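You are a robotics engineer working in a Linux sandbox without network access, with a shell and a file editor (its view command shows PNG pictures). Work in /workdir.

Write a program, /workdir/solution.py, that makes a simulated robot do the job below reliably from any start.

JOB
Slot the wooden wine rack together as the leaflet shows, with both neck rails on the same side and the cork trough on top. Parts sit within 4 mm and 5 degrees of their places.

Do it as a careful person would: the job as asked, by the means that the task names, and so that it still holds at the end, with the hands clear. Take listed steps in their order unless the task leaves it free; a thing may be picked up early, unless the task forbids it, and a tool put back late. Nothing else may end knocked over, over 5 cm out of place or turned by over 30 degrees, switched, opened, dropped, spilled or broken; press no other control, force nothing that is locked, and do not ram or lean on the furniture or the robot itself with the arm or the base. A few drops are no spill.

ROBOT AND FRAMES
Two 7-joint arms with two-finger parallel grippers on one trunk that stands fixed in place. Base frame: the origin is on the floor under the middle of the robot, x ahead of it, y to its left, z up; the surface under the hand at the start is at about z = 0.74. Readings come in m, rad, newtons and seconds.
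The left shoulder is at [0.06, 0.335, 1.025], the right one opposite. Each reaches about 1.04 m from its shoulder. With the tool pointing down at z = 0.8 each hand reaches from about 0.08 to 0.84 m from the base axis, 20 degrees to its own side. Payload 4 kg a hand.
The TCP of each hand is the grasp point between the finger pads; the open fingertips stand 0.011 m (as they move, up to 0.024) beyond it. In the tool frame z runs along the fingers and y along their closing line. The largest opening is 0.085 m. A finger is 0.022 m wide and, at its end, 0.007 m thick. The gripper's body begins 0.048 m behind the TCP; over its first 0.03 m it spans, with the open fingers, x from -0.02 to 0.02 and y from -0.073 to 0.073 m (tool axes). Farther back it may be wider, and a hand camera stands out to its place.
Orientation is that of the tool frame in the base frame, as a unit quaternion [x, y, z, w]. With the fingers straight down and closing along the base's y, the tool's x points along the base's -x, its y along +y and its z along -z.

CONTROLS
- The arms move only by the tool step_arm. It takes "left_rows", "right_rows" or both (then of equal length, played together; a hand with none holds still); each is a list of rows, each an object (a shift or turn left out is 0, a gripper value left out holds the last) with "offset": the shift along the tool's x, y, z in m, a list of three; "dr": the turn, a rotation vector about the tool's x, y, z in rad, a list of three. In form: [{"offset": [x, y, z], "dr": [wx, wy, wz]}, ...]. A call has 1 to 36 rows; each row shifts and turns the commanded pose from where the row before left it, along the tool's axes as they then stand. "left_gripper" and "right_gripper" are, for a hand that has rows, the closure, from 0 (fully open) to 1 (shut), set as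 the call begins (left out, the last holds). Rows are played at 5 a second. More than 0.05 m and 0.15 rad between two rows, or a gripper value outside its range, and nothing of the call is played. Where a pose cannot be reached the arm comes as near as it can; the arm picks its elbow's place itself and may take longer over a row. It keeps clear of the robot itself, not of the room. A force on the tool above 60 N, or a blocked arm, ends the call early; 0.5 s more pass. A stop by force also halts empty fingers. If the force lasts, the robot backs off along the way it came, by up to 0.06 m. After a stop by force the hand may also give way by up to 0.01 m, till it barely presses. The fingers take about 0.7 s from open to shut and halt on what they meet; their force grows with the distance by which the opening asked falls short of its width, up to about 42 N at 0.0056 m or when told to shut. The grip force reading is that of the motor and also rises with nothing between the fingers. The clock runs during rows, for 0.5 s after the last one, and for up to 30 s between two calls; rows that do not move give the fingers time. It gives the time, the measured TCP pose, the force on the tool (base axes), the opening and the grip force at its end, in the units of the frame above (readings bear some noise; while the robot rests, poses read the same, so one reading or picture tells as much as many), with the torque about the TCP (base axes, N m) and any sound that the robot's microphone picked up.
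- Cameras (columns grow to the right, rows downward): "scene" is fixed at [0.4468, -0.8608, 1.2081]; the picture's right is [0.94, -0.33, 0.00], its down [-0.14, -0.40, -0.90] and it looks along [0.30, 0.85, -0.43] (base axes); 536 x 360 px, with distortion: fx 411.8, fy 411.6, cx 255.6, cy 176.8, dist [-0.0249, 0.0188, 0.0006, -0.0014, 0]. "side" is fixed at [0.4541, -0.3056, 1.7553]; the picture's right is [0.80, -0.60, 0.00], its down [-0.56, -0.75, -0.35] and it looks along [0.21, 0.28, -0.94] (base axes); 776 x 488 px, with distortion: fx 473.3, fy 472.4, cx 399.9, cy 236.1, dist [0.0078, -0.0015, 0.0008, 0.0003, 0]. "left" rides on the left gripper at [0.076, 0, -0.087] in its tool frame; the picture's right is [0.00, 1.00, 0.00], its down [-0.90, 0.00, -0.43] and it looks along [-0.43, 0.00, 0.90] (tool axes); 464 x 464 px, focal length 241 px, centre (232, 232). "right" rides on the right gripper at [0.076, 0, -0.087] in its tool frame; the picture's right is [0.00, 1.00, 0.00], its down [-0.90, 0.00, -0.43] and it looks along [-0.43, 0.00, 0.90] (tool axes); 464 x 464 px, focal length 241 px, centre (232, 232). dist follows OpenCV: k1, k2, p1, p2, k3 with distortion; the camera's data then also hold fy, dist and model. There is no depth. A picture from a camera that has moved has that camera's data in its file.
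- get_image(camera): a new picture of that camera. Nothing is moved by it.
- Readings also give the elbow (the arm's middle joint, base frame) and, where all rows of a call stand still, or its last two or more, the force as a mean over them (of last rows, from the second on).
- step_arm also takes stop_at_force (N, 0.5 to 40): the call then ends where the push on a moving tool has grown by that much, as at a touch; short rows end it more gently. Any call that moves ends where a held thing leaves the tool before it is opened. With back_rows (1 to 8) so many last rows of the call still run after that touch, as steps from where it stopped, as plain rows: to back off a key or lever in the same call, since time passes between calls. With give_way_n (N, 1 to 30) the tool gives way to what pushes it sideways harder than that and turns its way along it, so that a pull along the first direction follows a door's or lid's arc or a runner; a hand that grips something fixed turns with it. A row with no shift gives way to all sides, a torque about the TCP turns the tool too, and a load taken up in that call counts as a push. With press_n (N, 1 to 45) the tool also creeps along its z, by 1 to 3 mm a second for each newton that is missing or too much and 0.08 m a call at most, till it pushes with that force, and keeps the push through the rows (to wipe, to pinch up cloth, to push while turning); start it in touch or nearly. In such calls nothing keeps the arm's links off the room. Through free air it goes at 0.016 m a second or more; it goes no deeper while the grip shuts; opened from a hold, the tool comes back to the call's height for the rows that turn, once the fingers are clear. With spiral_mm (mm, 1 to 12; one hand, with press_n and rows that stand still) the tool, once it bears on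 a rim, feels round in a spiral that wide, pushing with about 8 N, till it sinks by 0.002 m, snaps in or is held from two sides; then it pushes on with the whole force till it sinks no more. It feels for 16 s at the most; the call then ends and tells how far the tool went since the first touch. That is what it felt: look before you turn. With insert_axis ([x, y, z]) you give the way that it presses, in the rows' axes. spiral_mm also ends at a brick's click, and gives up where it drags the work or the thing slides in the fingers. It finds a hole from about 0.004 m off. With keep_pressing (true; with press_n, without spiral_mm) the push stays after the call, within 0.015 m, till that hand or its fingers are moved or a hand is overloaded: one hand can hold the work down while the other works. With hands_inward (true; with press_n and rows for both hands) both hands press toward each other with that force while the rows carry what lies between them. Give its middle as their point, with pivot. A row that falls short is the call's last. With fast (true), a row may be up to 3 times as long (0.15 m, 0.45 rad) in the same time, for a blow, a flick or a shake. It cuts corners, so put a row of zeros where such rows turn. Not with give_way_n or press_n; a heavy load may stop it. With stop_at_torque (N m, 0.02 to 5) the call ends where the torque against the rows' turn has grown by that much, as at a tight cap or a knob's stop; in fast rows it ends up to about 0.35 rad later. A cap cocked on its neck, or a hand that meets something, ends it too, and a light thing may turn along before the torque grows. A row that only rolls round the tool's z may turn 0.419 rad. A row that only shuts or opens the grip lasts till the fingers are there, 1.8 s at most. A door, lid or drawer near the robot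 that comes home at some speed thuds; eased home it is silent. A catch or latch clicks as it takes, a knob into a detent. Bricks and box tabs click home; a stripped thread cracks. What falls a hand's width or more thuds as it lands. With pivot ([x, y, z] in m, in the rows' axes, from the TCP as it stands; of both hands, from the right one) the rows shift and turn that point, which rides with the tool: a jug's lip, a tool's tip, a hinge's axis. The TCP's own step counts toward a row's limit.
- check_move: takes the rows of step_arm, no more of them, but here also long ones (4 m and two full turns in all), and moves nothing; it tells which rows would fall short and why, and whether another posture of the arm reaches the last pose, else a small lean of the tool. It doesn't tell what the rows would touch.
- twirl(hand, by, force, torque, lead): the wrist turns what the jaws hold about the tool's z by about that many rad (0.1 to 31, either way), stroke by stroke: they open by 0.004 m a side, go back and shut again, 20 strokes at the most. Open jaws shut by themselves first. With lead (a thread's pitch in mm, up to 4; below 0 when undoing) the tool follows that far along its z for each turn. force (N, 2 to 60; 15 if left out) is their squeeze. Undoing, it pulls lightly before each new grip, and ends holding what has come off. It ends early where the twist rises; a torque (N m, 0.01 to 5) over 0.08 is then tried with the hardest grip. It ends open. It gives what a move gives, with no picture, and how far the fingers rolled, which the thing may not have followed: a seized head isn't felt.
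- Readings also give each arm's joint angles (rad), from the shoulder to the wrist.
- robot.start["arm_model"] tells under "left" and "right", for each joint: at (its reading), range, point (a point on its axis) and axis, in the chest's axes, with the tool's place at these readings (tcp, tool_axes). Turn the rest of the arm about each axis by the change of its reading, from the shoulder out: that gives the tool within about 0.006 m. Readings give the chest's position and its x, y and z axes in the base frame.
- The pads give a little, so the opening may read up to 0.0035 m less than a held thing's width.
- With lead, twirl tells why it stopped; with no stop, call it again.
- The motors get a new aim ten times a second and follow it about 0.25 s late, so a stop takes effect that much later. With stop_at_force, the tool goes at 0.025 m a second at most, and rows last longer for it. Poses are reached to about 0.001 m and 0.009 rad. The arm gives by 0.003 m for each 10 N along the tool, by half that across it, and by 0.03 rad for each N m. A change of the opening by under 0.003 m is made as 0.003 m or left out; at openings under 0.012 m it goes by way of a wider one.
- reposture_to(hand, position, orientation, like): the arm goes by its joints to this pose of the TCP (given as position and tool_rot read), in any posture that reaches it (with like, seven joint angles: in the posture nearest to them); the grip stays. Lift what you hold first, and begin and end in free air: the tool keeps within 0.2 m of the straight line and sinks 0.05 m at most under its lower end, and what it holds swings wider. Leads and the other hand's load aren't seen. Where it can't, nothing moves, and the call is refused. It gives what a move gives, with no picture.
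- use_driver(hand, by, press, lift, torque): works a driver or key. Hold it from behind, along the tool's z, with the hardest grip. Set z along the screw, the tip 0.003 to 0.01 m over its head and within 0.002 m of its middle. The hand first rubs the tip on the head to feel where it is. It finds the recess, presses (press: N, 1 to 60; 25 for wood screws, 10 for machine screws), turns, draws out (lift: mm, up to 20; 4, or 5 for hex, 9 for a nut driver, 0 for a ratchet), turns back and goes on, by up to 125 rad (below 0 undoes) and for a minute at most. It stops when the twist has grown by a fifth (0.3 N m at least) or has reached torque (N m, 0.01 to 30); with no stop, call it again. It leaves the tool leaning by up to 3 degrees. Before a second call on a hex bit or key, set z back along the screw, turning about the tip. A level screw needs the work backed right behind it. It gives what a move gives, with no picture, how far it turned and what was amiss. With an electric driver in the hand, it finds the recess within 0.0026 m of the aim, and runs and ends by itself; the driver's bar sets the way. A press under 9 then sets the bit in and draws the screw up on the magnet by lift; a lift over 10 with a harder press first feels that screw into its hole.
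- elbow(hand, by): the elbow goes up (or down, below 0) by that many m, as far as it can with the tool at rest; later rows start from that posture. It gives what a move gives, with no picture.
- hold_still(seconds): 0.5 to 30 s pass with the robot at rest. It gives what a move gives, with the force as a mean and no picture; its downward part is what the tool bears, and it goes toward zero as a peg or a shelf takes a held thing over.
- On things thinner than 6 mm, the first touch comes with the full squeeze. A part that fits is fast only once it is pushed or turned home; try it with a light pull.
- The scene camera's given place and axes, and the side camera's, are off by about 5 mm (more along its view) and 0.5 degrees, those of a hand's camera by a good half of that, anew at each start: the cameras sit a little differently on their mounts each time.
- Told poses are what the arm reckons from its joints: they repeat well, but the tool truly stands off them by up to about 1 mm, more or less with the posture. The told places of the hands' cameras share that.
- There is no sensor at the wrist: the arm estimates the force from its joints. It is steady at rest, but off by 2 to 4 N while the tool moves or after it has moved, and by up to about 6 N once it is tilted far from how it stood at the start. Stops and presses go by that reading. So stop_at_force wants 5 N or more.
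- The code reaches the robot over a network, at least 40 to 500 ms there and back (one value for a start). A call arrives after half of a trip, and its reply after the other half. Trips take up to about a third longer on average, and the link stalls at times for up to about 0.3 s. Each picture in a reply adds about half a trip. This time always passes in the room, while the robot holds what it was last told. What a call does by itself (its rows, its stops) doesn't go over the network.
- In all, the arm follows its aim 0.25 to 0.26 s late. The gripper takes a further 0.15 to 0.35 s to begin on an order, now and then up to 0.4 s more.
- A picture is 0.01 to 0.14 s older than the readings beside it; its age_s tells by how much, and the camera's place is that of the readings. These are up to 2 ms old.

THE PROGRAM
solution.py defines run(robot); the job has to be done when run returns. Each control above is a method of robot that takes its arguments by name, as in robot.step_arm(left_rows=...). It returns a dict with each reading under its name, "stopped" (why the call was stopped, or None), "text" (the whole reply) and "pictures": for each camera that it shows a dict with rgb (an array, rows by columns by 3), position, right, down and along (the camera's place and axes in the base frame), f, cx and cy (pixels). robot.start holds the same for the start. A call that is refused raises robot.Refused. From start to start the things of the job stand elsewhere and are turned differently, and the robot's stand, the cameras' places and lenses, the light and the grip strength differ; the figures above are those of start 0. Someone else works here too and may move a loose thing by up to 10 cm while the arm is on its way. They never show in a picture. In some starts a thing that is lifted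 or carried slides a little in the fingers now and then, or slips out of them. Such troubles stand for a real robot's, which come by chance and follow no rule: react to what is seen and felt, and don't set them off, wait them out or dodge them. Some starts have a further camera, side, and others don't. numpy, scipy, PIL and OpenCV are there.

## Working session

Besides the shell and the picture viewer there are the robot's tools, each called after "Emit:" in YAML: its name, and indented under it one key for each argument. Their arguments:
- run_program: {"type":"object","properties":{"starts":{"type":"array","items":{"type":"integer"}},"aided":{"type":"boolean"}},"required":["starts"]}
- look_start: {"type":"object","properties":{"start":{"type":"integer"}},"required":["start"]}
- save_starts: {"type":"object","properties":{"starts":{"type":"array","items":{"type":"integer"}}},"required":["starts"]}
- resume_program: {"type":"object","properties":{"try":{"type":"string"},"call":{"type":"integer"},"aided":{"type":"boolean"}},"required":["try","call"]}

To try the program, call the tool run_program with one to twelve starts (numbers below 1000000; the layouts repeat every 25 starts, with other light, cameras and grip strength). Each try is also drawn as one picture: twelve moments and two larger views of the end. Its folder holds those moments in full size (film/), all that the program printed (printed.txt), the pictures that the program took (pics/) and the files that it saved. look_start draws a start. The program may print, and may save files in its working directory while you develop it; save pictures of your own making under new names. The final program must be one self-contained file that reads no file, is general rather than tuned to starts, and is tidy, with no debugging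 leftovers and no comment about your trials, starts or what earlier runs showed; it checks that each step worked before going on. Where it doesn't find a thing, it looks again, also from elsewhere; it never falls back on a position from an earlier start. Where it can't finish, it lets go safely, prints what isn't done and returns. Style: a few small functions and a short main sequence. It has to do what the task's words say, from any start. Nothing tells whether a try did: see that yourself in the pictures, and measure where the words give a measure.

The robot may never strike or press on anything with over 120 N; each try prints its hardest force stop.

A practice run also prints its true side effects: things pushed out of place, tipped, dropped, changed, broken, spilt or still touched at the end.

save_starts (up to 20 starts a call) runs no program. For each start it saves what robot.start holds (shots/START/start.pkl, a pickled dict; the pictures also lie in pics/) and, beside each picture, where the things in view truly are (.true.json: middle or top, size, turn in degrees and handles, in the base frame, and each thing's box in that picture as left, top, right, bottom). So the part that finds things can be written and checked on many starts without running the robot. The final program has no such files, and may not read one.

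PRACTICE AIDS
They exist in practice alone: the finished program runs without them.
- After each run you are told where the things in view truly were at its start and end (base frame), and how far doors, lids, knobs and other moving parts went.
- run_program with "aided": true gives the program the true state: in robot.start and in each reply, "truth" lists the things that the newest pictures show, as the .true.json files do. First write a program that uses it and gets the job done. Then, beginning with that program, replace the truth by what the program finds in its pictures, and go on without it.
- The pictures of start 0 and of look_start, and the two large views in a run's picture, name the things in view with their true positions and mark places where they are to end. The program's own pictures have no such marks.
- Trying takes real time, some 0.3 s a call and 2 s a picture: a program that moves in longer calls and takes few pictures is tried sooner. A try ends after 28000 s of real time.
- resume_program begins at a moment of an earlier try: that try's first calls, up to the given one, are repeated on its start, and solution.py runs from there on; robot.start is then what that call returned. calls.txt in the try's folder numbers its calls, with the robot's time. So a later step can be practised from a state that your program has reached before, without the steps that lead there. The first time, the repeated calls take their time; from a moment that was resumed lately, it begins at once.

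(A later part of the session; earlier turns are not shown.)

```bash
cd /workdir; cat dev/src/a_geometry.py; cat dev/src/d_arms.py
```

```text
"""Slots the wooden wine rack together.

The parts are found by fitting their edges to the hand cameras' pictures. The plinth is set
askew between the other parts, so that its rails point to the left arm and its sides to the
right one. Each part is then picked up, measured together with the rack from both hands,
lowered into its notches and checked.
"""
import itertools
from collections import namedtuple
from contextlib import suppress
from functools import lru_cache

import cv2
import numpy as np
from scipy.spatial import cKDTree
from scipy.spatial.transform import Rotation

HANDS = ("left", "right")
OTHER = {"left": "right", "right": "left"}
UP, QUARTER = np.array([0.0, 0.0, 1.0]), np.pi / 2
TABLE_Z, BOARD_Z = 0.740, 0.749
FULL_OPENING, FINGER = 0.0853, 0.022
THICK, SLOT, SLOT_DEPTH, CHAMFER = 0.012, 0.0132, 0.012, 0.002
RAIL_AT, SIDE_AT, TROUGH_NOTCH, TROUGH_DEPTH = 0.085, 0.100, 0.0512, 0.008


# ------------------------------------------------------------------ frames

def frame(position=(0, 0, 0), turn=(0, 0, 0)):
    pose = np.eye(4)
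    pose[:3, :3] = Rotation.from_rotvec(turn).as_matrix()
    pose[:3, 3] = position
    return pose


def frames(positions, rotations):
    poses = np.tile(np.eye(4), (len(positions), 1, 1))
    poses[:, :3, :3], poses[:, :3, 3] = rotations.as_matrix(), positions
    return poses


def inverse(pose):
    return np.linalg.inv(pose)


def carry(pose, points):
    return np.asarray(points) @ pose[:3, :3].T + pose[:3, 3]


def step_between(a, b):
    """Shift and turn from pose a to pose b, in a's axes."""
    step = inverse(a) @ b
    return np.r_[step[:3, 3], Rotation.from_matrix(step[:3, :3]).as_rotvec()]


def gap(a, b):
    step = step_between(a, b)
    return np.linalg.norm(step[:3]), np.linalg.norm(step[3:])


def between(a, b, share):
    step = step_between(a, b) * share
    return a @ frame(step[:3], step[3:])


def shifted(pose, shift):
    return frame(shift) @ pose


def raised(pose, height):
    return shifted(pose, height * UP)


def backed(tool, distance):
    return tool @ frame((0, 0, -distance))


def heading(pose):
    return np.arctan2(pose[1, 0], pose[0, 0])


def level(position, yaw):
    return frame(position, yaw * UP)


def tool_pose(position, yaw, tilt):
    """Fingers down, then tilted forward along yaw (degrees), with the camera on the upper side."""
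    return level(position, np.radians(yaw)) @ frame(turn=(0, -np.radians(tilt), 0)) @ UPSIDE_DOWN


HALF_TURN, UPSIDE_DOWN = level((0, 0, 0), np.pi), frame(turn=(np.pi, 0, 0))


# ------------------------------------------------------------------ shapes

class Solid:
    """A union of prisms: outlines in the x-z plane, each drawn out from y0 to y1."""

    def __init__(self, prisms):
        self.prisms = [(np.array(outline, float), y0, y1) for outline, y0, y1 in prisms]
        corners = np.array([(x, y, z) for outline, *ys in self.prisms for x, z in outline for y in ys])
        self.low, self.high = corners.min(0), corners.max(0)
        self.boxes = [(np.insert(outline.min(0), 1, y0), np.insert(outline.max(0), 1, y1))
                      for outline, y0, y1 in self.prisms]

    def blocks(self, points, eye):
        """Which of the lines from the points to the eye pass through the solid."""
        rays = eye - points
        rays[np.abs(rays) < 1e-9] = 1e-9
        hidden = np.zeros(len(points), bool)
        for (outline, _, _), (low, high) in zip(self.prisms, self.boxes):
            ends = np.sort([(low - points) / rays, (high - points) / rays], axis=0)
            enter, leave = np.maximum(ends[0].max(1) - 1e-6, 0), np.minimum(ends[1].min(1) + 1e-6, 1)
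            near = np.flatnonzero((enter < leave) & ~hidden)
            if len(near):
                run = crossings(outline, points[near][:, ::2], rays[near][:, ::2])
                ahead = run > enter[near, None]
                hidden[near] = (ahead.sum(1) % 2 == 1) | (ahead & (run < leave[near, None])).any(1)
        return hidden

    def holds(self, points):
        inside = np.zeros(len(points), bool)
        for outline, y0, y1 in self.prisms:
            near = np.flatnonzero((points[:, 1] > y0) & (points[:, 1] < y1))
            run = crossings(outline, points[near][:, ::2], np.tile([0.37, 0.93], (len(near), 1)))
            inside[near] |= (run > 0).sum(1) % 2 == 1
        return inside

    def distance(self, points):
        """From each point to the nearest prism's box; below 0 inside it."""
        beyond = np.array([np.maximum(low - points, points - high) for low, high in self.boxes])
        return (np.linalg.norm(np.maximum(beyond, 0), axis=-1) + np.minimum(beyond.max(-1), 0)).min(0)

    def edge_points(self, spacing):
        """Points along the prisms' edges, with the edges' directions."""
        points, tangents = [], []
        for outline, y0, y1 in self.prisms:
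            for before, a, b in zip(np.roll(outline, 1, 0), outline, np.roll(outline, -1, 0)):
                lines = [((a[0], y, a[1]), (b[0], y, b[1])) for y in (y0, y1)]
                if (a - before) @ (b - a) < 0.85 * np.linalg.norm(a - before) * np.linalg.norm(b - a):
                    lines.append(((a[0], y0, a[1]), (a[0], y1, a[1])))
                for start, end in np.array(lines):
                    length = np.linalg.norm(end - start)
                    count = max(1, round(length / spacing))
                    points.append(start + np.outer((np.arange(count) + 0.5) / count, end - start))
                    tangents.append(np.tile((end - start) / length, (count, 1)))
        return np.vstack(points), np.vstack(tangents)


def crossings(outline, starts, rays):
    """How far along each ray it crosses each side of the outline (-1 where it doesn't)."""
    offset = outline[None] - starts[:, None]
    beside = offset[..., 0] * rays[:, None, 1] - offset[..., 1] * rays[:, None, 0]
    ahead = (offset * rays[:, None]).sum(2) / (rays ** 2).sum(1)[:, None]
    beside_next, ahead_next = np.roll(beside, -1, 1), np.roll(ahead, -1, 1)
    crossed = (beside > 0) != (beside_next > 0)
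    share = beside / np.where(crossed, beside - beside_next, 1)
    return np.where(crossed, ahead + share * (ahead_next - ahead), -1)


class Shape(Solid):
    """A kind of part, with the edges that a camera can see on it."""

    def __init__(self, prisms):
        super().__init__(prisms)
        points, tangents = self.edge_points(0.003)
        across = np.cross(tangents, (0.3, 0.5, 0.8))
        across /= np.linalg.norm(across, axis=1)[:, None]
        angles = np.linspace(0, 2 * np.pi, 24, endpoint=False)
        ring = np.cos(angles)[:, None, None] * across + np.sin(angles)[:, None, None] * np.cross(tangents, across)
        filled = self.holds((points + 0.0004 * ring).reshape(-1, 3)).reshape(24, -1)
        outward = -(ring * filled[..., None]).sum(0)
        real = (np.abs(filled.mean(0) - 0.5) > 0.1) & (filled.mean(0) < 0.9)
        self.points, self.tangents = points[real], tangents[real]
        self.outward = outward[real] / np.linalg.norm(outward[real], axis=1)[:, None]
        lengthwise = np.abs(self.tangents[:, 0]) > 0.95
        self.landmarks = np.concatenate([np.random.default_rng(0).choice(np.flatnonzero(group), 40, replace=False)
                                         for group in (lengthwise, ~lengthwise)])


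def notch(x, width=SLOT, depth=SLOT_DEPTH):
    half = [(width / 2 + CHAMFER, 0), (width / 2, CHAMFER), (width / 2, depth)]
    return [(x - a, d) for a, d in half] + [(x + a, d) for a, d in half[::-1]]


def scallop(x, width, depth):
    radius = (width ** 2 / 4 + depth ** 2) / (2 * depth)
    angles = np.linspace(-1, 1, 11) * np.arcsin(width / 2 / radius)
    return [(x + radius * np.sin(a), radius * np.cos(a) - radius + depth) for a in angles]


def plank(length, height, top=(), bottom=(), middle=0.0):
    """An outline with cuts, given as (x, depth) from left to right, in its top and bottom."""
    ends = [(-length / 2, 0)], [(length / 2, 0)]
    return ([(x, middle + height / 2 - d) for x, d in [*ends[0], *top, *ends[1]]]
            + [(x, middle - height / 2 + d) for x, d in [*ends[0], *bottom, *ends[1]][::-1]])


def slotted(length, height, slots_at, top, bottom=()):
    cuts = ([*notch(-slots_at), *between_slots, *notch(slots_at)] for between_slots in (top, bottom))
    return Shape([(plank(length, height, *cuts), -THICK / 2, THICK / 2)])


BAR = plank(0.210, 0.034, notch(-RAIL_AT) + notch(RAIL_AT))
TRAY = plank(0.236, 0.024, [(-0.113, 0), (-0.113, 0.017), (0.113, 0.017), (0.113, 0)])
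SHAPES = {
    "plinth": Shape([(BAR, -0.106, -0.094), (BAR, 0.094, 0.106),
                     (plank(0.140, 0.009, middle=-0.0125), -0.094, 0.094)]),
    "neck rail": slotted(0.240, 0.060, SIDE_AT, scallop(-0.046, 0.0325, 0.013) + scallop(0.046, 0.0325, 0.013)),
    "belly rail": slotted(0.240, 0.060, SIDE_AT, scallop(-0.046, 0.0725, 0.024) + scallop(0.046, 0.0725, 0.024)),
    "side": slotted(0.210, 0.112, RAIL_AT, *[notch(0, TROUGH_NOTCH, TROUGH_DEPTH)] * 2),
    "trough": Shape([(plank(0.236, 0.024), -0.025, -0.020), (plank(0.236, 0.024), 0.020, 0.025),
                     (TRAY, -0.020, 0.020)]),
    "rail holder": Shape([(plank(0.100, 0.012), -0.0127, -0.007), (plank(0.100, 0.012), 0.007, 0.0127)]),
    "side holder": Shape([(plank(0.130, 0.016), -0.0127, -0.007), (plank(0.130, 0.016), 0.007, 0.0127)]),
}
KIT = {"plinth": 1, "side": 4, "neck rail": 2, "belly rail": 2, "trough": 1}
RAIL_Z, SIDE_Z, TIER, TROUGH_Z = 0.023, 0.085, 0.124, 0.269
STEPS = [(kind, level((x, y, z + lift), yaw)) for lift in (0, TIER) for kind, x, y, z, yaw in (
    ("neck rail", RAIL_AT, 0, RAIL_Z, QUARTER), ("belly rail", -RAIL_AT, 0, RAIL_Z, QUARTER),
    ("side", 0, -SIDE_AT, SIDE_Z, 0), ("side", 0, SIDE_AT, SIDE_Z, 0))] + [("trough", level((0, 0, TROUGH_Z), QUARTER))]
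HAND_AXES = level((0, 0, 0), np.pi / 2)


def fingertip(opening):
    """How far the fingertips stand beyond the TCP."""
    return np.sqrt(0.0575 ** 2 - (opening / 2 - 0.0057) ** 2) - 0.033


@lru_cache
def hand_solid(opening, camera=True):
    """The gripper, the wrist and the camera, in HAND_AXES of the tool frame (x along the closing line)."""
    pad, tip, crank = opening / 2, fingertip(opening), -0.063 - 0.28 * opening
    knuckle = tip - 0.0445
    finger = [(pad, knuckle), (pad, tip), (pad + 0.007, tip), (pad + 0.013, knuckle + 0.007)]
    inner_link = [(pad + 0.001, knuckle + 0.005), (pad + 0.013, knuckle + 0.005), (0.020, -0.078), (0.007, -0.078)]
    outer_link = [(pad + 0.007, knuckle + 0.009), (pad + 0.029, knuckle - 0.003), (0.063 + 0.1 * opening, crank + 0.002),
                  (0.063 + 0.1 * opening, crank - 0.008), (0.030, -0.092), (0.015, -0.078)]
    prisms = [([(side * x, z) for x, z in outline], -width, width) for side in (-1, 1)
              for outline, width in ((finger, FINGER / 2), (inner_link, 0.0195), (outer_link, 0.0135))]
    prisms += [(plank(0.050, 0.040, middle=-0.097), -0.096, -0.056)] * camera
    return Solid(prisms + [(plank(0.045, 0.030, middle=-0.063), -0.020, 0.020),
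                           (plank(0.075, 0.080, middle=-0.115), -0.0375, 0.0375),
                           (plank(0.030, 0.033, middle=-0.100), 0.030, 0.054),
                           (plank(0.090, 0.220, middle=-0.245), -0.045, 0.045)])


Obstacle = namedtuple("Obstacle", "shape pose")
LEAFLET, WALL = Solid([([(0.17, 0), (2, 0), (2, 1), (0.17, 1)], -2, 2)]), Solid([(plank(4, 4), 0.2, 2)])


def hand_at(tool, opening, camera=True):
    return Obstacle(hand_solid(opening, camera), tool @ HAND_AXES)


class Part:
    def __init__(self, kind, pose):
        self.kind, self.shape, self.pose = kind, SHAPES[kind], pose

    @property
    def centre(self):
        return self.pose[:3, 3]

    @property
    def points(self):
        return carry(self.pose, self.shape.points)

    @property
    def upright(self):
        return self.pose[2, 2] > 0.999


# ------------------------------------------------------------------ the arms

SHOULDERS = {"left": np.array([0.06, 0.335, 1.025]), "right": np.array([0.06, -0.335, 1.025])}
WRIST, CAMERA = np.array([0, 0, -0.31]), np.array([0.076, 0, -0.087])
UPPER_ARM, FOREARM = 0.421, 0.314
REST = {"left": tool_pose((0.58, 0.30, 1.18), 0, 20), "right": tool_pose((0.58, -0.42, 1.18), 0, 20)}
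JOINT_SIGNS = {"left": np.array([-1, 1, 1, 1, 1, 1, 1]), "right": np.array([1, 1, -1, 1, -1, 1, -1])}


def elbow_up(hand, tool):
    """Where the elbow is at its highest for this tool pose, and the normal of the arm's plane."""
    wrist = carry(tool, WRIST) - SHOULDERS[hand]
    reach, across = np.linalg.norm(wrist), np.cross(UP, wrist) / np.linalg.norm(wrist[:2])
    along = (UPPER_ARM ** 2 - FOREARM ** 2 + reach ** 2) / (2 * reach)
    height = np.sqrt(max(UPPER_ARM ** 2 - along ** 2, 0))
    return SHOULDERS[hand] + (along * wrist + height * np.cross(wrist, across)) / reach, across


def stretch_left(hand, tool):
    return UPPER_ARM + FOREARM - 0.005 - np.linalg.norm(carry(tool, WRIST) - SHOULDERS[hand])


def ease(hand, tool):
    """Below 0 where the arm is stretched or folded up, or its wrist overbent or wound up; small where the wrist is straight."""
    elbow, across = elbow_up(hand, tool)
    wrist = carry(tool, WRIST)
    reach, forearm = np.linalg.norm(wrist - SHOULDERS[hand]), (wrist - elbow) / np.linalg.norm(wrist - elbow)
    bend, camera_side = tool[:3, 2] @ np.cross(across, forearm), tool[:3, 0] @ (np.cross(across, UP) + UP)
    return min(UPPER_ARM + FOREARM - 0.01 - reach, reach - 0.31, elbow[0] - SHOULDERS[hand][0],
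               0.05 * max(bend + 0.4, 0.1) ** 2, 0.1 * (tool[:3, 2] @ forearm + 0.3), 0.1 * (camera_side + 0.55))


def posture(hand, tool, near):
    """The joint angles for a tool pose, with the elbow up and the wrist flipped whichever way is nearer to the given ones."""
    (elbow, across), wrist = elbow_up(hand, tool), carry(tool, WRIST)
    swing = np.arctan2(-across[0], across[1])
    upper, fore = (np.arctan2(link @ np.cross(across, UP), link[2]) for link in (elbow - SHOULDERS[hand], wrist - elbow))
    angles = (Rotation.from_euler("ZY", (swing, fore)).inv() * Rotation.from_matrix((tool @ HALF_TURN)[:3, :3])).as_euler("ZYZ")
    flipped = (angles - np.copysign((np.pi, 0, np.pi), angles)) * (1, -1, 1)
    return min((np.r_[swing, upper, 0, fore - upper, way] * JOINT_SIGNS[hand] for way in (angles, flipped)),
               key=lambda joints: np.linalg.norm(joints - near) + 10 * (np.abs(joints).max() > 2.9))


def swing(hand, start, goal, joints, stride):
    """The postures and tool poses of the arm as it turns its joints evenly, stride rad at a time, from start to goal."""
    first = posture(hand, start, joints)
    last = posture(hand, goal, 0.2 * first)
    postures = np.linspace(first, last, int(np.abs(last - first).max() / stride) + 2)
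    angles = postures * JOINT_SIGNS[hand]
    upper = Rotation.from_euler("ZYZ", angles[:, :3])
    fore = upper * Rotation.from_euler("Y", angles[:, 3:4])
    tool = fore * Rotation.from_euler("ZYZ", angles[:, 4:])
    return postures, frames(SHOULDERS[hand] + upper.apply(UPPER_ARM * UP) + fore.apply(FOREARM * UP) - tool.apply(WRIST), tool) @ HALF_TURN


def poses_along(start, path, stride):
    poses = [start]
    for goal in path:
        origin = poses[-1]
        shift, turn = gap(origin, goal)
        count = max(1, int(np.ceil(max(shift, 0.3 * turn) / stride - 1e-6)))
        poses += [between(origin, goal, (i + 1) / count) for i in range(count)]
    return poses


def rows_through(poses):
    steps = [step_between(a, b) for a, b in zip(poses, poses[1:])]
    return [{"offset": step[:3].tolist(), "dr": step[3:].tolist()} for step in steps]


def closure(opening):
    return float(np.clip(1 - opening / FULL_OPENING, 0, 1))


class Arms:
    """The robot's two hands, their commanded poses and their cameras."""

    def __init__(self, robot):
        self.robot, self.reading = robot, robot.start
        self.aims = {hand: self.pose(hand) for hand in HANDS}
        self.mounts = {hand: Unknown(np.eye(4), spread(0.003, 0.006)) for hand in HANDS}

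    def pose(self, hand):
        return frame(self.reading[hand + "_position"], Rotation.from_quat(self.reading[hand + "_tool_rot"]).as_rotvec())

    def opening(self, hand):
        return self.reading[hand + "_opening"]

    def joints(self, hand):
        return np.array(self.reading[hand + "_joint angles"])

    def arrived(self, hand, goal):
        shift, turn = gap(goal, self.pose(hand))
        there = not self.reading["stopped"] and shift < 0.006 and turn < 0.04
        self.aims[hand] = between(goal, self.pose(hand), 0.25 if there else 1)
        return there

    def move(self, hand, path, stride=0.04, opening=None, force=None):
        """Goes through the poses of the path, stride a row; tells whether the tool got to its end."""
        poses = poses_along(self.aims[hand], path, stride)
        options = {} if force is None else {"stop_at_force": force}
        if opening is not None:
            options[hand + "_gripper"] = closure(opening)
        for first in range(0, len(poses) - 1, 35):
            leg = poses[first:first + 36]
            self.reading = self.robot.step_arm(**{hand + "_rows": rows_through(leg + leg[-1:])}, **options)
            if not self.arrived(hand, leg[-1]):
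                return False
        return True

    def grip(self, hand, opening):
        self.reading = self.robot.step_arm(**{hand + "_rows": [{}], hand + "_gripper": closure(opening)})

    def swing(self, hand, goal):
        """Goes to the goal by the joints, so that the elbow stays up, off the room, and the wrist far from its ends."""
        postures, tools = swing(hand, self.aims[hand], goal, self.joints(hand), 0.8)
        for joints, tool in zip(postures[1:], tools[1:]):
            self.reading = self.robot.reposture_to(hand=hand, position=tool[:3, 3].tolist(), like=joints.tolist(),
                                                   orientation=Rotation.from_matrix(tool[:3, :3]).as_quat().tolist())
            if not self.arrived(hand, tool):
                return False
        return True

    def look(self, hand):
        picture = self.robot.get_image(camera=hand)["pictures"][hand]
        return View(picture, self.mounts[hand], [hand_at(self.pose(h), self.opening(h), h != hand) for h in HANDS])


# ------------------------------------------------------------------ keeping clear

@lru_cache
def hand_points(opening):
    """Points on the gripper, the wrist and the camera, in the tool frame."""
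    return carry(HAND_AXES, hand_solid(opening).edge_points(0.008)[0])


def swept(points, poses):
    return np.vstack([carry(pose, points) for pose in poses])


def clearance(points, parts, floor=BOARD_Z):
    """How near the points come to the parts or to the surface under them."""
    return min([points[:, 2].min() - floor] + [part.shape.distance(carry(inverse(part.pose), points)).min() for part in parts])


def route(hand, start, goal, joints, points, things):
    """The lowest poses over start and goal between which the arm can swing with these points (in the tool frame)
    clear of the things, or else the least bad ones; and how near the points come to anything in that swing."""
    options = []
    for height in min(start[2, 3], goal[2, 3]) + np.arange(0, 0.4, 0.015):
        over = [raised(pose, height - pose[2, 3]) if height > pose[2, 3] else pose for pose in (start, goal)]
        if options and min(stretch_left(hand, pose) for pose in over) < 0:
            break
        across = swept(points, swing(hand, *over, joints, 0.05)[1])
        upright = swept(points, poses_along(start, over[:1], 0.03) + poses_along(goal, over[1:], 0.03))
        gaps = np.array([[clearance(cloud, [thing]) for thing in things] for cloud in (across, upright)])
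        options.append((np.maximum([[0.018], [0]] - gaps, 0).sum(), over, gaps[0].min()))
        if gaps[0].min() > 0.018:
            break
    return min(options, key=lambda option: option[0])[1:]


def hands_apart(a, b):
    """The room between two hands at these tool poses, each taken as a thick rod with a camera on it."""
    rod = np.vstack([np.outer(np.linspace(0.1, 1, 8), WRIST), CAMERA * (0.6, 1, 1)])
    return cKDTree(carry(a, rod)).query(carry(b, rod))[0].min() - 0.13


def looking_at(target, yaw, tilt, distance):
    """The tool pose that shows the target in the free, upper part of its camera's picture."""
    tool = tool_pose((0, 0, 0), yaw, tilt)
    return shifted(tool, target - carry(tool, CAMERA + (0, 0, distance)))
```

```bash
cd /workdir; cat dev/src/e_plan.py; cat dev/src/z_dev.py
```

```text
# ------------------------------------------------------------------ planning

Grasp = namedtuple("Grasp", "pose width opening cost")
Move = namedtuple("Move", "hand part grasp goal")
RACK_YAW = np.radians(60)
GRIP_DEPTH = {"plinth": 0.023, "neck rail": 0.044, "belly rail": 0.044, "side": 0.048, "trough": 0.021}
OVERVIEW = {
    "left": [((0.60, 0.15, 1.10), 0, 25), ((0.69, 0.08, 0.96), -30, 38), ((0.65, 0.22, 0.96), 35, 18), ((0.60, 0.24, 0.98), -10, 32)],
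    "right": [((0.60, -0.30, 1.10), 0, 25), ((0.66, -0.36, 0.98), -45, 25), ((0.66, -0.26, 0.98), 60, 45), ((0.62, -0.22, 0.98), 10, 33)],
}


def grasps(kind, roll, places, tilts, depths):
    """Grasps, in the part's frame, from the side that is on top when it is rolled by so many quarter turns."""
    shape, turn = SHAPES[kind], frame(turn=(-roll * QUARTER, 0, 0))
    _, half, top = np.abs(carry(turn, shape.high))
    width = THICK if kind == "plinth" else 2 * half
    points, found = hand_points(width + 0.012), []
    for (x, y), yaw, tilt, depth in itertools.product(places, (0, 180), tilts, depths):
        corner = tool_pose((x, y, top - depth), yaw, tilt)
        pose = turn @ corner @ frame((FINGER / 2, 0, -fingertip(width)))
        if width < 0.07 and shape.distance(carry(pose, points[points[:, 2] < -0.04])).min() > 0.001:
            found.append(Grasp(pose, width, width + 0.012, 0.0003 * abs(tilt - 30) + max(depths) - depth + 0.1 * abs(x)))
    return found


def top_grasps(kind):
    """The grasps for putting a part in: by its faces from above, over its middle; the plinth by a bar."""
    places = [(0, -SIDE_AT), (0, SIDE_AT)] if kind == "plinth" else [(0, 0)]
    return grasps(kind, 0, places, range(10, 51, 5), GRIP_DEPTH[kind] - np.arange(0, 0.017, 0.004))


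def end_grasps(kind):
    """Grasps by the faces near an end, which leave the middle free for the other hand."""
    depth = min(GRIP_DEPTH[kind], 0.035)
    return [grasp for roll in (0, 2) for grasp in grasps(kind, roll, [(-0.08, 0), (0.08, 0)], (0, 20, 40, 60), [depth])]


def pinches(kind):
    """Grasps for a part that lies flat: across its width, or by a top corner with one finger in a notch."""
    found = [grasp for roll in (-1, 1) for grasp in grasps(kind, roll, [(-0.08, 0), (0, 0), (0.08, 0)], (0, 15, 30), (0.017, 0.0105))]
    end, _, top = SHAPES[kind].high
    wall, depth = (TROUGH_NOTCH / 2, TROUGH_DEPTH) if kind == "side" else (SIDE_AT + SLOT / 2, SLOT_DEPTH)
    for way, face, tilt, under in itertools.product((-1, 1), (-1, 1), (30, 60, 90), (0.010, 0.0045) * (kind != "trough")):
        rise = min((THICK / 2 + under) * np.tan(np.radians(tilt)), FINGER * np.sin(np.radians(tilt)))
        corner = tool_pose((way * (end + wall) / 2, -face * under, top - depth + 0.0015 + rise), -90 * face, tilt)
        pose = corner @ frame((-FINGER / 2, 0, -fingertip(end - wall)))
        found += [Grasp(tool, end - wall, end - wall + 0.0055, 0.07 - 0.0002 * tilt - under) for tool in (pose, pose @ HALF_TURN)]
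    return found


def room(scene, hand, tools, opening, part=None, floor=BOARD_Z):
    """How freely the hand and its forearm stand at these poses."""
    forearm = np.linspace(carry(tools[0], WRIST), elbow_up(hand, tools[0])[0], 8)
    return min(clearance(swept(hand_points(opening), tools), scene.obstacles(part), floor), clearance(forearm, scene.around(part)) - 0.06)


def holds(scene, part, poses, choices):
    """The ways in which a hand can hold the part in one of these poses, with how easy they are, best first."""
    far_hand = None if part is scene.plinth else HANDS[int(part.centre[1] > scene.plinth.centre[1])]
    floor, found = min(BOARD_Z, part.points[:, 2].min()), []
    for hand, grasp, pose in itertools.product(HANDS, choices, poses):
        tool = pose @ grasp.pose
        comfort = min(ease(hand, tool), ease(hand, raised(tool, 0.045)), 0.04)
        space = comfort > 0 and room(scene, hand, [backed(tool, back) for back in (0, 0.02, 0.05)], grasp.opening, part, floor)
        if space > 0.001:
            score = comfort + 4 * min(space, 0.004) - grasp.cost - 0.05 * (hand == far_hand)
            found.append((score, Move(hand, part, grasp, pose)))
    return sorted(found, key=lambda hold: -hold[0])


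def direct_move(scene, part, goal):
    """The easiest way for one hand to take the part to the goal, either way round; an empty list if there is none."""
    choices = top_grasps(part.kind)
    starts = {(move.hand, id(move.grasp)): score for score, move in holds(scene, part, [part.pose], choices)}
    moves = [(min(score, starts[move.hand, id(move.grasp)]), move) for score, move in holds(scene, part, [goal, goal @ HALF_TURN], choices)
             if (move.hand, id(move.grasp)) in starts and gap(part.pose, move.goal)[1] < 2]
    return [max(moves, key=lambda move: move[0])[1]] if moves else []


def side_by_side(a, b):
    """Whether two hands can come to, hold and leave the same part with these grasps."""
    return all(clearance(swept(hand_points(one.opening + 0.02), [backed(one.pose, back) for back in (0, 0.04, 0.08)]),
                         [hand_at(other.pose, other.opening)], -1) > 0.015 for one, other in ((a, b), (b, a)))


def meeting(scene, giver, start, taker):
    """A pose in free air beside the rack where the part can pass from one hand to the other; None if none is found."""
    def way_free(move, other):
        beside = [Part(part.kind, pose), hand_at(pose @ other.grasp.pose, other.grasp.opening)]
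        ready = backed(pose @ move.grasp.pose, 0.1)
        return (room(scene, move.hand, [pose @ move.grasp.pose, ready], FULL_OPENING, part) > 0.02
                and hands_apart(pose @ move.grasp.pose, REST[other.hand]) > 0.02
                and route(move.hand, REST[move.hand], ready, 0, hand_points(FULL_OPENING)[::3], scene.obstacles(part) + beside)[1] > 0.018)

    part, options = giver.part, []
    side = np.sign(part.centre[1] - scene.plinth.centre[1])
    for _ in range(1000):
        tool = frame(turn=(*RANDOM.uniform(-1.2, 1.2, 2), 0)) @ tool_pose((0, 0, 0), RANDOM.uniform(-130, 130), 0)
        pose = tool @ inverse(giver.grasp.pose)
        pose[:3, 3] = scene.plinth.centre + RANDOM.uniform((-0.08, 0.1, 0.15), (0.02, 0.25, 0.4)) * (1, side, 1)
        score = min(ease(move.hand, backed(pose @ move.grasp.pose, back)) for move in (giver, taker) for back in (0, 0.1))
        options += [(min(score, 0.04) - 0.005 * gap(start, pose)[1] - 0.05 * pose[2, 3], pose)] * bool(score > 0.012)
    for _, pose in sorted(options, key=lambda option: -option[0])[:20]:
        if clearance(carry(pose, part.shape.points), scene.obstacles(part)) > 0.04 and way_free(giver, taker) and way_free(taker, giver):
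            return pose


def relay(scene, part, goal):
    """Moves that take a fallen part from hand to hand until it is held as for putting it in; an empty list if none are found."""
    middles = end_grasps(part.kind)
    starts = holds(scene, part, [part.pose], top_grasps(part.kind)[::5] + middles + pinches(part.kind))
    ends = holds(scene, part, [goal, goal @ HALF_TURN], top_grasps(part.kind))
    for tries in range(300 * bool(starts and ends)):
        first, last = (options[RANDOM.integers(min(len(options), 2 + tries // 8))][1] for options in (starts, ends))
        middle = Move(OTHER[first.hand], part, middles[RANDOM.integers(len(middles))], None)
        chain, moves, pose = [first] + [middle] * (first.hand == last.hand) + [last], [], part.pose
        if all(side_by_side(giver.grasp, taker.grasp) for giver, taker in zip(chain, chain[1:])):
            for giver, taker in zip(chain, chain[1:]):
                pose = meeting(scene, giver, pose, taker)
                if pose is None:
                    break
                moves.append(giver._replace(goal=pose))
            else:
                return moves + [last]
    return []


def parking(scene, hand, part, held, origin):
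    """A pose in which the hand can put the part down, best of all standing beside a holder; None if there is none."""
    others = [other for other in scene.parts if other is not part]
    spots = [holder.pose @ frame((0, y, part.shape.high[2] - holder.shape.high[2])) @ turn for holder in scene.holders
             if holder.kind[:4] == part.kind[-4:] for y in (-0.024, 0.024) for turn in (np.eye(4), HALF_TURN)]
    spots = [spot for spot in spots if clearance(carry(spot, part.shape.points), others, 0) > 0.021]
    for spot in sorted(spots, key=lambda spot: -ease(hand, spot @ inverse(held))) + [origin]:
        tool = raised(spot, 0.005) @ inverse(held)
        if ease(hand, tool) > 0 and room(scene, hand, [tool], 0.025, part, TABLE_Z) > 0:
            return spot


def lookout(scene, hand, goal, busy):
    """A pose from which the hand sees a face of the part at its goal, clear of the other hand's poses."""
    normal = goal[:2, 1] * np.sign(goal[:2, 1] @ (goal[:2, 3] - SHOULDERS[hand][:2]))
    facing = np.degrees(np.arctan2(normal[1], normal[0]))
    options = itertools.product(range(-80, 81, 10), (44, 38, 32, 26), (0.28, 0.32, 0.36, 0.42, 0.5))
    for turn, tilt, distance in sorted(options, key=lambda o: -np.cos(np.radians(o[0])) * o[1] / o[2]):
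        tool = looking_at(goal[:3, 3] + 0.015 * UP, facing + turn, tilt, distance)
        if (ease(hand, tool) > 0.015 and all(hands_apart(tool, other) > 0.04 for other in busy)
                and room(scene, hand, [tool], FULL_OPENING) > 0.03):
            return tool
    return REST[hand]


def viewpoints(scene, hand, target):
    """Up to four poses from which the hand has the target in sight, near it and from unlike directions."""
    def in_sight(tool):
        ends = np.array([target + 0.03 * UP, carry(tool, CAMERA)])
        return clearance(np.linspace(*ends, 40), scene.rack(), 0) > 0.005

    tools = [looking_at(target, *way) for way in RANDOM.uniform((-100, 5, 0.25), (100, 45, 0.45), (400, 3))]
    tools = [tool for tool in tools if ease(hand, tool) > 0.015 and hands_apart(tool, REST[OTHER[hand]]) > 0.04
             and in_sight(tool) and room(scene, hand, [tool], FULL_OPENING) > 0.04]
    chosen = []
    for _ in range(4 * bool(tools)):
        chosen.append(max(tools, key=lambda tool: min([1] + [np.linalg.norm(tool[:3, 2] - other[:3, 2]) for other in chosen])
                          - 2 * np.linalg.norm(carry(tool, CAMERA) - target)))
    return sorted(chosen, key=heading)


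def close_looks(scene, hand):
    """Viewpoints round the last places of the lost parts on this hand's side, or else round the rack."""
    side = 1 if hand == "left" else -1
    targets = [np.r_[part.centre[:2], BOARD_Z + 0.03] for part in scene.lost[-2:]] or [scene.rack()[-1].centre]
    return [tool for target in targets if side * (target[1] - scene.plinth.centre[1]) > -0.12 for tool in viewpoints(scene, hand, target)]


def overview(scene, hand):
    """Viewpoints over this hand's half of the table, a little different each time."""
    clear = max([0] + [part.points[:, 2].max() for part in scene.parts + scene.lost]) + 0.09
    return [tool_pose(np.maximum(position + RANDOM.uniform(-0.015, 0.015, 3), (-1, -1, clear)), yaw + RANDOM.uniform(-6, 6), tilt)
            for position, yaw, tilt in OVERVIEW[hand]]


def building_site(scene):
    """Where the plinth is to stand: midway between the holders, not too far off, and turned so that
    its rails point to the left arm and its sides to the right one."""
    plinth = scene.plinth
    nearest = [min((holder.centre for holder in scene.holders if holder.kind == kind), key=lambda at: abs(at[1] - plinth.centre[1]))
               for kind in ("rail holder", "side holder")]
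    x, y, _ = np.mean(nearest, axis=0)
    return level((x - np.clip(x - 0.68, 0.004, 0.03), y, plinth.centre[2]), RACK_YAW)


# ---- dev only
import pickle, time, traceback
_calls, _out = [], []
def _p(T):
    e = Rotation.from_matrix(T[:3, :3]).as_euler('ZYX', degrees=True)
    return '[%.1f %.1f %.1f|%.1f %.1f %.1f]' % (*(T[:3, 3]*1e3), *e)
def LOG(tag, parts=(), views=(), others=(), **kw):
    s = '#%d %s' % (len(_calls), tag)
    for p in parts[:10 if tag == 'survey' else 2]:
        s += ' %s %s' % (p.kind, _p(p.pose))
        if len(views): s += ' ' + '/'.join('%.2f(%d)' % agreement(v, p, others) for v in ([[v] for v in views] if len(views) < 3 else [views]))
    for k, v in kw.items():
        s += ' %s=%s' % (k, np.round(v*1e3, 1).tolist() if isinstance(v, np.ndarray) else v)
    _out.append(s)
class _Spy:
    def __init__(self, robot): self._r = robot; self.start = robot.start; self.Refused = robot.Refused
    def __getattr__(self, name):
        def call(**kw):
            try: r = getattr(self._r, name)(**kw)
            except self._r.Refused as e:
                _calls.append((name, kw, {'refused': str(e)})); _out.append('REFUSED %s %s' % (name, e)); raise
            _calls.append((name, kw, {k: ({c: {a: b for a, b in p.items() if a != 'rgb'} for c, p in v.items()} if k == 'pictures' else v) for k, v in r.items()}))
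            if 'left_position' in r:
                h = 'left' if 'left_rows' in kw or kw.get('hand') == 'left' else 'right'
                T = frame(r[h+'_position'], Rotation.from_quat(r[h+'_tool_rot']).as_rotvec())
                extra = [l for l in r['text'].split('\n') if not l.startswith(('time', 'left_', 'right_', 'chest', 'left joints', 'right joints'))]
                _out.append('  %d t%.0f %s %s n%d %s F%s o%.1f g%.0f e%s %s' % (len(_calls), r['time'], name[:4], h[0], len(kw.get(h+'_rows', [])), _p(T), r[h+'_wrist_force'], r[h+'_opening']*1e3, r[h+'_finger_force'], np.round(r[h+'_elbow'], 2).tolist(), 'j'+str(np.round(r[h+'_joint angles'][4:], 1).tolist())+' '.join(extra)[:200]))
            return r
        return call
_run = run
def run(robot):
    t = time.time()
    try: _run(_Spy(robot))
    except Exception: _out.append(traceback.format_exc()); print(traceback.format_exc()[-600:])
    if type(robot).__name__ != 'Replay':
        open('log.txt', 'w').write('\n'.join(_out)+'\n')
        pickle.dump(({k: v for k, v in robot.start.items() if k != 'pictures'}, _calls), open('calls.pkl', 'wb'))
    print('real', round(time.time()-t), 'cpu', round(time.process_time()))
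_print = print
def print(*a):
    _out.append('PRINT ' + ' '.join(map(str, a))); _print('#%d' % len(_calls), *a)
_travel, _dice = Job.travel, []
def _travel_and_drop(self, hand, goal, opening=None, load=None):
    if not _dice: _dice.append(np.random.default_rng(int(abs(self.arms.robot.start['left_position'][0]*1e5+time.time())) % 10**6))
    if load and INJECT and len(_dice) < 5 and gap(self.origin, self.arms.pose(hand) @ self.held)[0] < 0.005 and self.move.grasp.width < 0.055 and _dice[0].random() < INJECT:
        _dice.append(1); h = _dice[0].uniform(0.06, 0.11)
        self.arms.move(hand, [shifted(self.arms.aims[hand], (0, _dice[0].normal(0, 0.004), h))], 0.03)
        self.arms.grip(hand, self.move.grasp.width + 0.02); self.arms.grip(hand, 0)
        raise Setback('injected drop of the %s from %.0f mm' % (load.kind, h*1e3))
    _travel(self, hand, goal, opening, load)
Job.travel = _travel_and_drop
INJECT = 0
```

```bash
cd /workdir; cat dev/src/f_task.py
```

```text
# ------------------------------------------------------------------ the job

class Setback(Exception):
    """A step that didn't work out."""


class Job:
    def __init__(self, robot):
        self.arms, self.scene = Arms(robot), Scene()
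        self.move, self.origin, self.held = None, None, None

    # -------- moving and looking

    def travel(self, hand, goal, opening=None, load=None):
        """Up, across and down to the goal, high enough for the hand and its load to clear everything."""
        arms, other = self.arms, OTHER[hand]
        start, points = arms.aims[hand], hand_points(round(max(opening or 0, arms.opening(hand)), 3))
        if load:
            points = np.vstack([points, carry(self.held, load.shape.points[::3])])
        if not alike(start, goal, 0.003, 0.02):
            things = self.scene.obstacles(load) + [hand_at(arms.aims[other], round(arms.opening(other), 3))]
            (up, over), nearest = route(hand, start, goal, arms.joints(hand), points, things)
            LOG("route", up=round(up[2, 3] - start[2, 3], 3), down=round(over[2, 3] - goal[2, 3], 3), nearest=round(nearest, 3))
            if nearest < 0:
                raise Setback(f"the {hand} hand has no clear way")
            stride = 0.03 if load else 0.04
            if not ((up is start or arms.move(hand, [up], stride)) and arms.swing(hand, over) and (over is goal or arms.move(hand, [goal], stride))):
                raise Setback(f"the {hand} hand didn't get there ({arms.reading['stopped'] or 'out of reach'})")
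        if opening and abs(arms.opening(hand) - opening) > 0.003:
            arms.grip(hand, opening)

    def survey(self):
        """Looks for the missing parts: closely where they were last seen, then all over the table."""
        scene = self.scene
        for closely in True, True, False:
            views, plan = [], close_looks if closely and scene.holders and scene.rack() else overview
            for hand in HANDS:
                for tool in plan(scene, hand) + [REST[hand]]:
                    with suppress(Setback):
                        self.travel(hand, tool, FULL_OPENING)
                    views.append(self.arms.look(hand))
            scene.update(views, list(self.arms.mounts.values()))
            LOG("survey", scene.parts, views, scene.around(), missing=scene.missing())
            if scene.missing() in ([], ["trough"] * (len(scene.rack()) < len(STEPS))):
                break
        if not scene.rack() or len(scene.parts) < 6:
            raise Setback("the parts aren't found")
        if not scene.holders:
            scene.note_holders()

    def confirm(self, views, part, freedom):
        """Fits the part to new pictures, and tells whether they show it about where it was thought to be."""
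        start, others, results = part.pose, self.scene.around(part), []
        for reaches in (3, 2.5), (10, 7, 4, 2.5):
            part.pose = start
            fit(views, [([part], freedom)], others, reaches)
            results.append((agreement(views, part, others)[0], part.pose))
            LOG("confirm", [part], views, others)
            if results[-1][0] > 0.8:
                break
        share, part.pose = max(results, key=lambda result: result[0])
        return share > 0.6

    def measure(self):
        """Fits the held part and the rack to both cameras' pictures, for the part may have slid or turned between the pads."""
        arms, scene, (hand, part, _, _) = self.arms, self.scene, self.move
        if not self.holding(self.move):
            raise Setback(f"the {part.kind} slipped out")
        views, rack, others = [arms.look(hand), arms.look(OTHER[hand])], scene.rack(part), scene.around(part)
        closing = np.round(np.abs(self.held[1, :3]))
        freedom = np.r_[0.005 - 0.004 * closing, 0.01 + 0.09 * closing]
        part.pose = arms.pose(hand) @ self.held
        fit(views, [([part], freedom), (rack, RESTING)], others, (10, 6, 4, 2.5), [views[1].wobble])
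        if agreement(views, part, others)[0] < 0.75:
            guesses = jiggled(np.tile(arms.pose(hand) @ self.held, (20000, 1, 1)), np.r_[0.015 * (1 - closing), 0.25 * closing])
            found = [part] + candidates(views, others, part.kind, guesses, freedom)
            part.pose = max(found, key=lambda other: evidence(views, Part(part.kind, other.pose), others)).pose
        LOG("measure", [part] + rack, views, others, held=step_between(self.held, inverse(arms.pose(hand)) @ part.pose))
        if agreement(views, part, others)[0] < 0.55:
            raise Setback(f"the {part.kind} isn't seen in the hand")
        self.held = inverse(arms.pose(hand)) @ part.pose
        return views

    # -------- handling

    def holding(self, move):
        return abs(self.arms.opening(move.hand) - move.grasp.width) < 0.0045

    def close_on(self, move):
        """Goes gently to the grasp and shuts the fingers; tells whether they hold the part."""
        arms, tool = self.arms, move.part.pose @ move.grasp.pose
        arms.move(move.hand, [backed(tool, 0.045)], 0.02)
        arms.move(move.hand, [tool], 0.005, force=10)
        if gap(arms.pose(move.hand), tool)[0] < 0.004:
            arms.grip(move.hand, 0)
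        return self.holding(move)

    def pick(self, move):
        arms, (hand, part, grasp, _), other = self.arms, move, OTHER[move.hand]
        above = backed(part.pose @ grasp.pose, 0.07)
        if min(hands_apart(arms.aims[other], pose) for pose in poses_along(arms.aims[hand], [above], 0.04)) < 0.02:
            self.travel(other, REST[other])
        self.travel(hand, above, grasp.opening)
        if not self.confirm([arms.look(hand)], part, spread(0.003, 0.01)):
            self.scene.lose(part)
            raise Setback(f"the {part.kind} isn't where it was")
        taken = self.close_on(move)
        self.move, self.origin, self.held = move, part.pose, inverse(arms.pose(hand)) @ part.pose
        if not taken:
            raise Setback(f"the fingers didn't get hold of the {part.kind}")

    def hand_over(self, taker):
        """Brings the held part to its goal in free air, where the other hand takes it."""
        arms, giver = self.arms, self.move
        self.travel(taker.hand, REST[taker.hand])
        self.travel(giver.hand, giver.goal @ inverse(self.held), load=giver.part)
        giver.part.pose = giver.goal
        self.travel(taker.hand, backed(giver.goal @ taker.grasp.pose, 0.1), min(taker.grasp.opening + 0.02, FULL_OPENING))
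        for _ in range(2):
            self.measure()
            self.bring(giver.goal, [0], 0.01)
        giver.part.pose = arms.pose(giver.hand) @ self.held
        if not self.close_on(taker):
            self.open_and_leave(taker)
            raise Setback(f"the {taker.hand} hand didn't take the {taker.part.kind} over")
        self.release()
        self.move, self.held = taker, inverse(arms.pose(taker.hand)) @ taker.part.pose
        self.travel(giver.hand, REST[giver.hand])

    def bring(self, goal, heights, stride, force=None):
        """Moves the held part through these heights over its goal."""
        self.arms.move(self.move.hand, [raised(goal, height) @ inverse(self.held) for height in heights], stride, force=force)

    def open_and_leave(self, move):
        self.arms.grip(move.hand, move.grasp.opening)
        self.arms.move(move.hand, [backed(self.arms.aims[move.hand], 0.07)], 0.02)

    def release(self):
        move, self.move = self.move, None
        move.part.pose = self.arms.pose(move.hand) @ self.held
        self.open_and_leave(move)

    def set_plinth(self):
        """Slides the plinth to its site and turns it there, unless parts already sit on it."""
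        arms, plinth = self.arms, self.scene.plinth
        if np.cos(heading(plinth.pose) - RACK_YAW) < 0:
            plinth.pose = plinth.pose @ HALF_TURN
        target = building_site(self.scene)
        if len(self.scene.rack()) > 1 or alike(plinth.pose, target, 0.008, 0.08):
            return
        move = next(iter(direct_move(self.scene, plinth, target)), None)
        if not move:
            raise Setback("the plinth is out of reach")
        self.pick(move)
        slide = [plinth.pose, shifted(plinth.pose, target[:3, 3] - plinth.centre), move.goal]
        arms.move(move.hand, [raised(pose @ inverse(self.held), 0.004) for pose in poses_along(slide[0], slide, 0.03)[1:]], 0.012)
        self.bring(move.goal, [0], 0.002)
        self.release()
        arms.move(move.hand, [raised(arms.aims[move.hand], 0.05)])
        plinth.pose = target
        if not self.confirm([arms.look(move.hand)], plinth, RESTING):
            self.scene.lose(plinth)
            raise Setback("the plinth isn't where it was put")

    def insert(self):
        """Takes the held part to the rack, watched by the other hand, lowers it into its notches and checks that it sits there."""
        arms, scene, (hand, part, grasp, goal) = self.arms, self.scene, self.move
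        plinth, engaged = scene.plinth, TROUGH_DEPTH if part.kind == "trough" else 2 * SLOT_DEPTH
        place = inverse(plinth.pose) @ goal
        busy = poses_along(raised(arms.aims[hand], 0.07), [raised(goal @ grasp.pose, 0.06), goal @ grasp.pose], 0.04)
        self.travel(OTHER[hand], lookout(scene, OTHER[hand], goal, busy), FULL_OPENING)
        self.travel(hand, raised(goal, engaged + 0.022) @ inverse(self.held), load=part)
        self.measure()
        for _ in range(4):
            self.bring(plinth.pose @ place, [engaged + 0.018, engaged + 0.004], 0.005)
            self.measure()
            LOG("above", off=step_between(plinth.pose @ place, part.pose))
            self.bring(plinth.pose @ place, [engaged + 0.001, -0.0005], 0.002, force=12)
            self.measure()
            LOG("down", off=step_between(plinth.pose @ place, part.pose))
            if alike(plinth.pose @ place, part.pose, 0.0025, 0.04):
                break
            arms.move(hand, [raised(arms.aims[hand], engaged + 0.015)], 0.01)
        else:
            raise Setback(f"the {part.kind} doesn't go in")
        rack = scene.rack(part)
        self.release()
        views = [arms.look(hand), arms.look(OTHER[hand])]
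        fit(views, [([part], spread(0.003, 0.03)), (rack, RESTING)], scene.around(), (4, 3, 2.5), [views[1].wobble])
        LOG("seated", [part] + rack, views, scene.around(), off=step_between(plinth.pose @ place, part.pose))
        if part not in scene.rack() or agreement(views, part, scene.around())[0] < 0.55:
            raise Setback(f"the {part.kind} doesn't sit in its place")

    def add(self, kind, place):
        """Puts a part of this kind in its place: by one hand if one can be had so, else from hand to hand."""
        scene = self.scene
        if kind == "trough":  # It stood half hidden behind the sides.
            for part in scene.of_kind(kind):
                scene.lose(part)
            self.survey()
        goal = scene.plinth.pose @ place
        spares = sorted((part for part in scene.of_kind(kind) if part not in scene.rack()), key=lambda part: gap(part.pose, goal)[0])
        moves = next(filter(None, (plan(scene, part, goal) for plan in (direct_move, relay) for part in spares)), None)
        if not moves:
            raise Setback(f"no {kind} is in sight and in reach")
        LOG("plan", moves=[(move.hand, np.round(step_between(np.eye(4), move.grasp.pose), 3).tolist()) for move in moves])
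        self.pick(moves[0])
        for move in moves[1:]:
            self.hand_over(move)
        self.insert()

    def let_go(self):
        """Sets down whatever is held, and takes both hands away."""
        arms = self.arms
        if self.move:
            hand, part, _, _ = self.move
            if self.holding(self.move):
                spot = parking(self.scene, hand, part, self.held, self.origin)
                if spot is not None:
                    with suppress(Setback):
                        self.travel(hand, raised(spot, 0.03) @ inverse(self.held), load=part)
                lowest = carry(arms.pose(hand) @ self.held, part.shape.points)[:, 2].min()
                drop = min(lowest - TABLE_Z, carry(arms.pose(hand), WRIST)[2] - TABLE_Z - 0.1)
                arms.move(hand, [raised(arms.aims[hand], -drop)], 0.004, force=8)
            self.release()
            self.scene.lose(part)
        for hand in HANDS + HANDS[:1]:
            with suppress(Setback):
                self.travel(hand, REST[hand])


def run(robot):
    job = Job(robot)
    for _ in range(10):
        try:
            job.let_go()
            job.survey()
            job.set_plinth()
            for kind, place in STEPS:
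                if not job.scene.seated(kind, place):
                    job.add(kind, place)
            break
        except (Setback, robot.Refused) as setback:
            print("Setback:", setback)
    with suppress(robot.Refused):
        job.let_go()
    left = [kind for kind, place in STEPS if not job.scene.seated(kind, place)]
    print("Not in place: " + ", ".join(left) if left else "The rack is together.")
```

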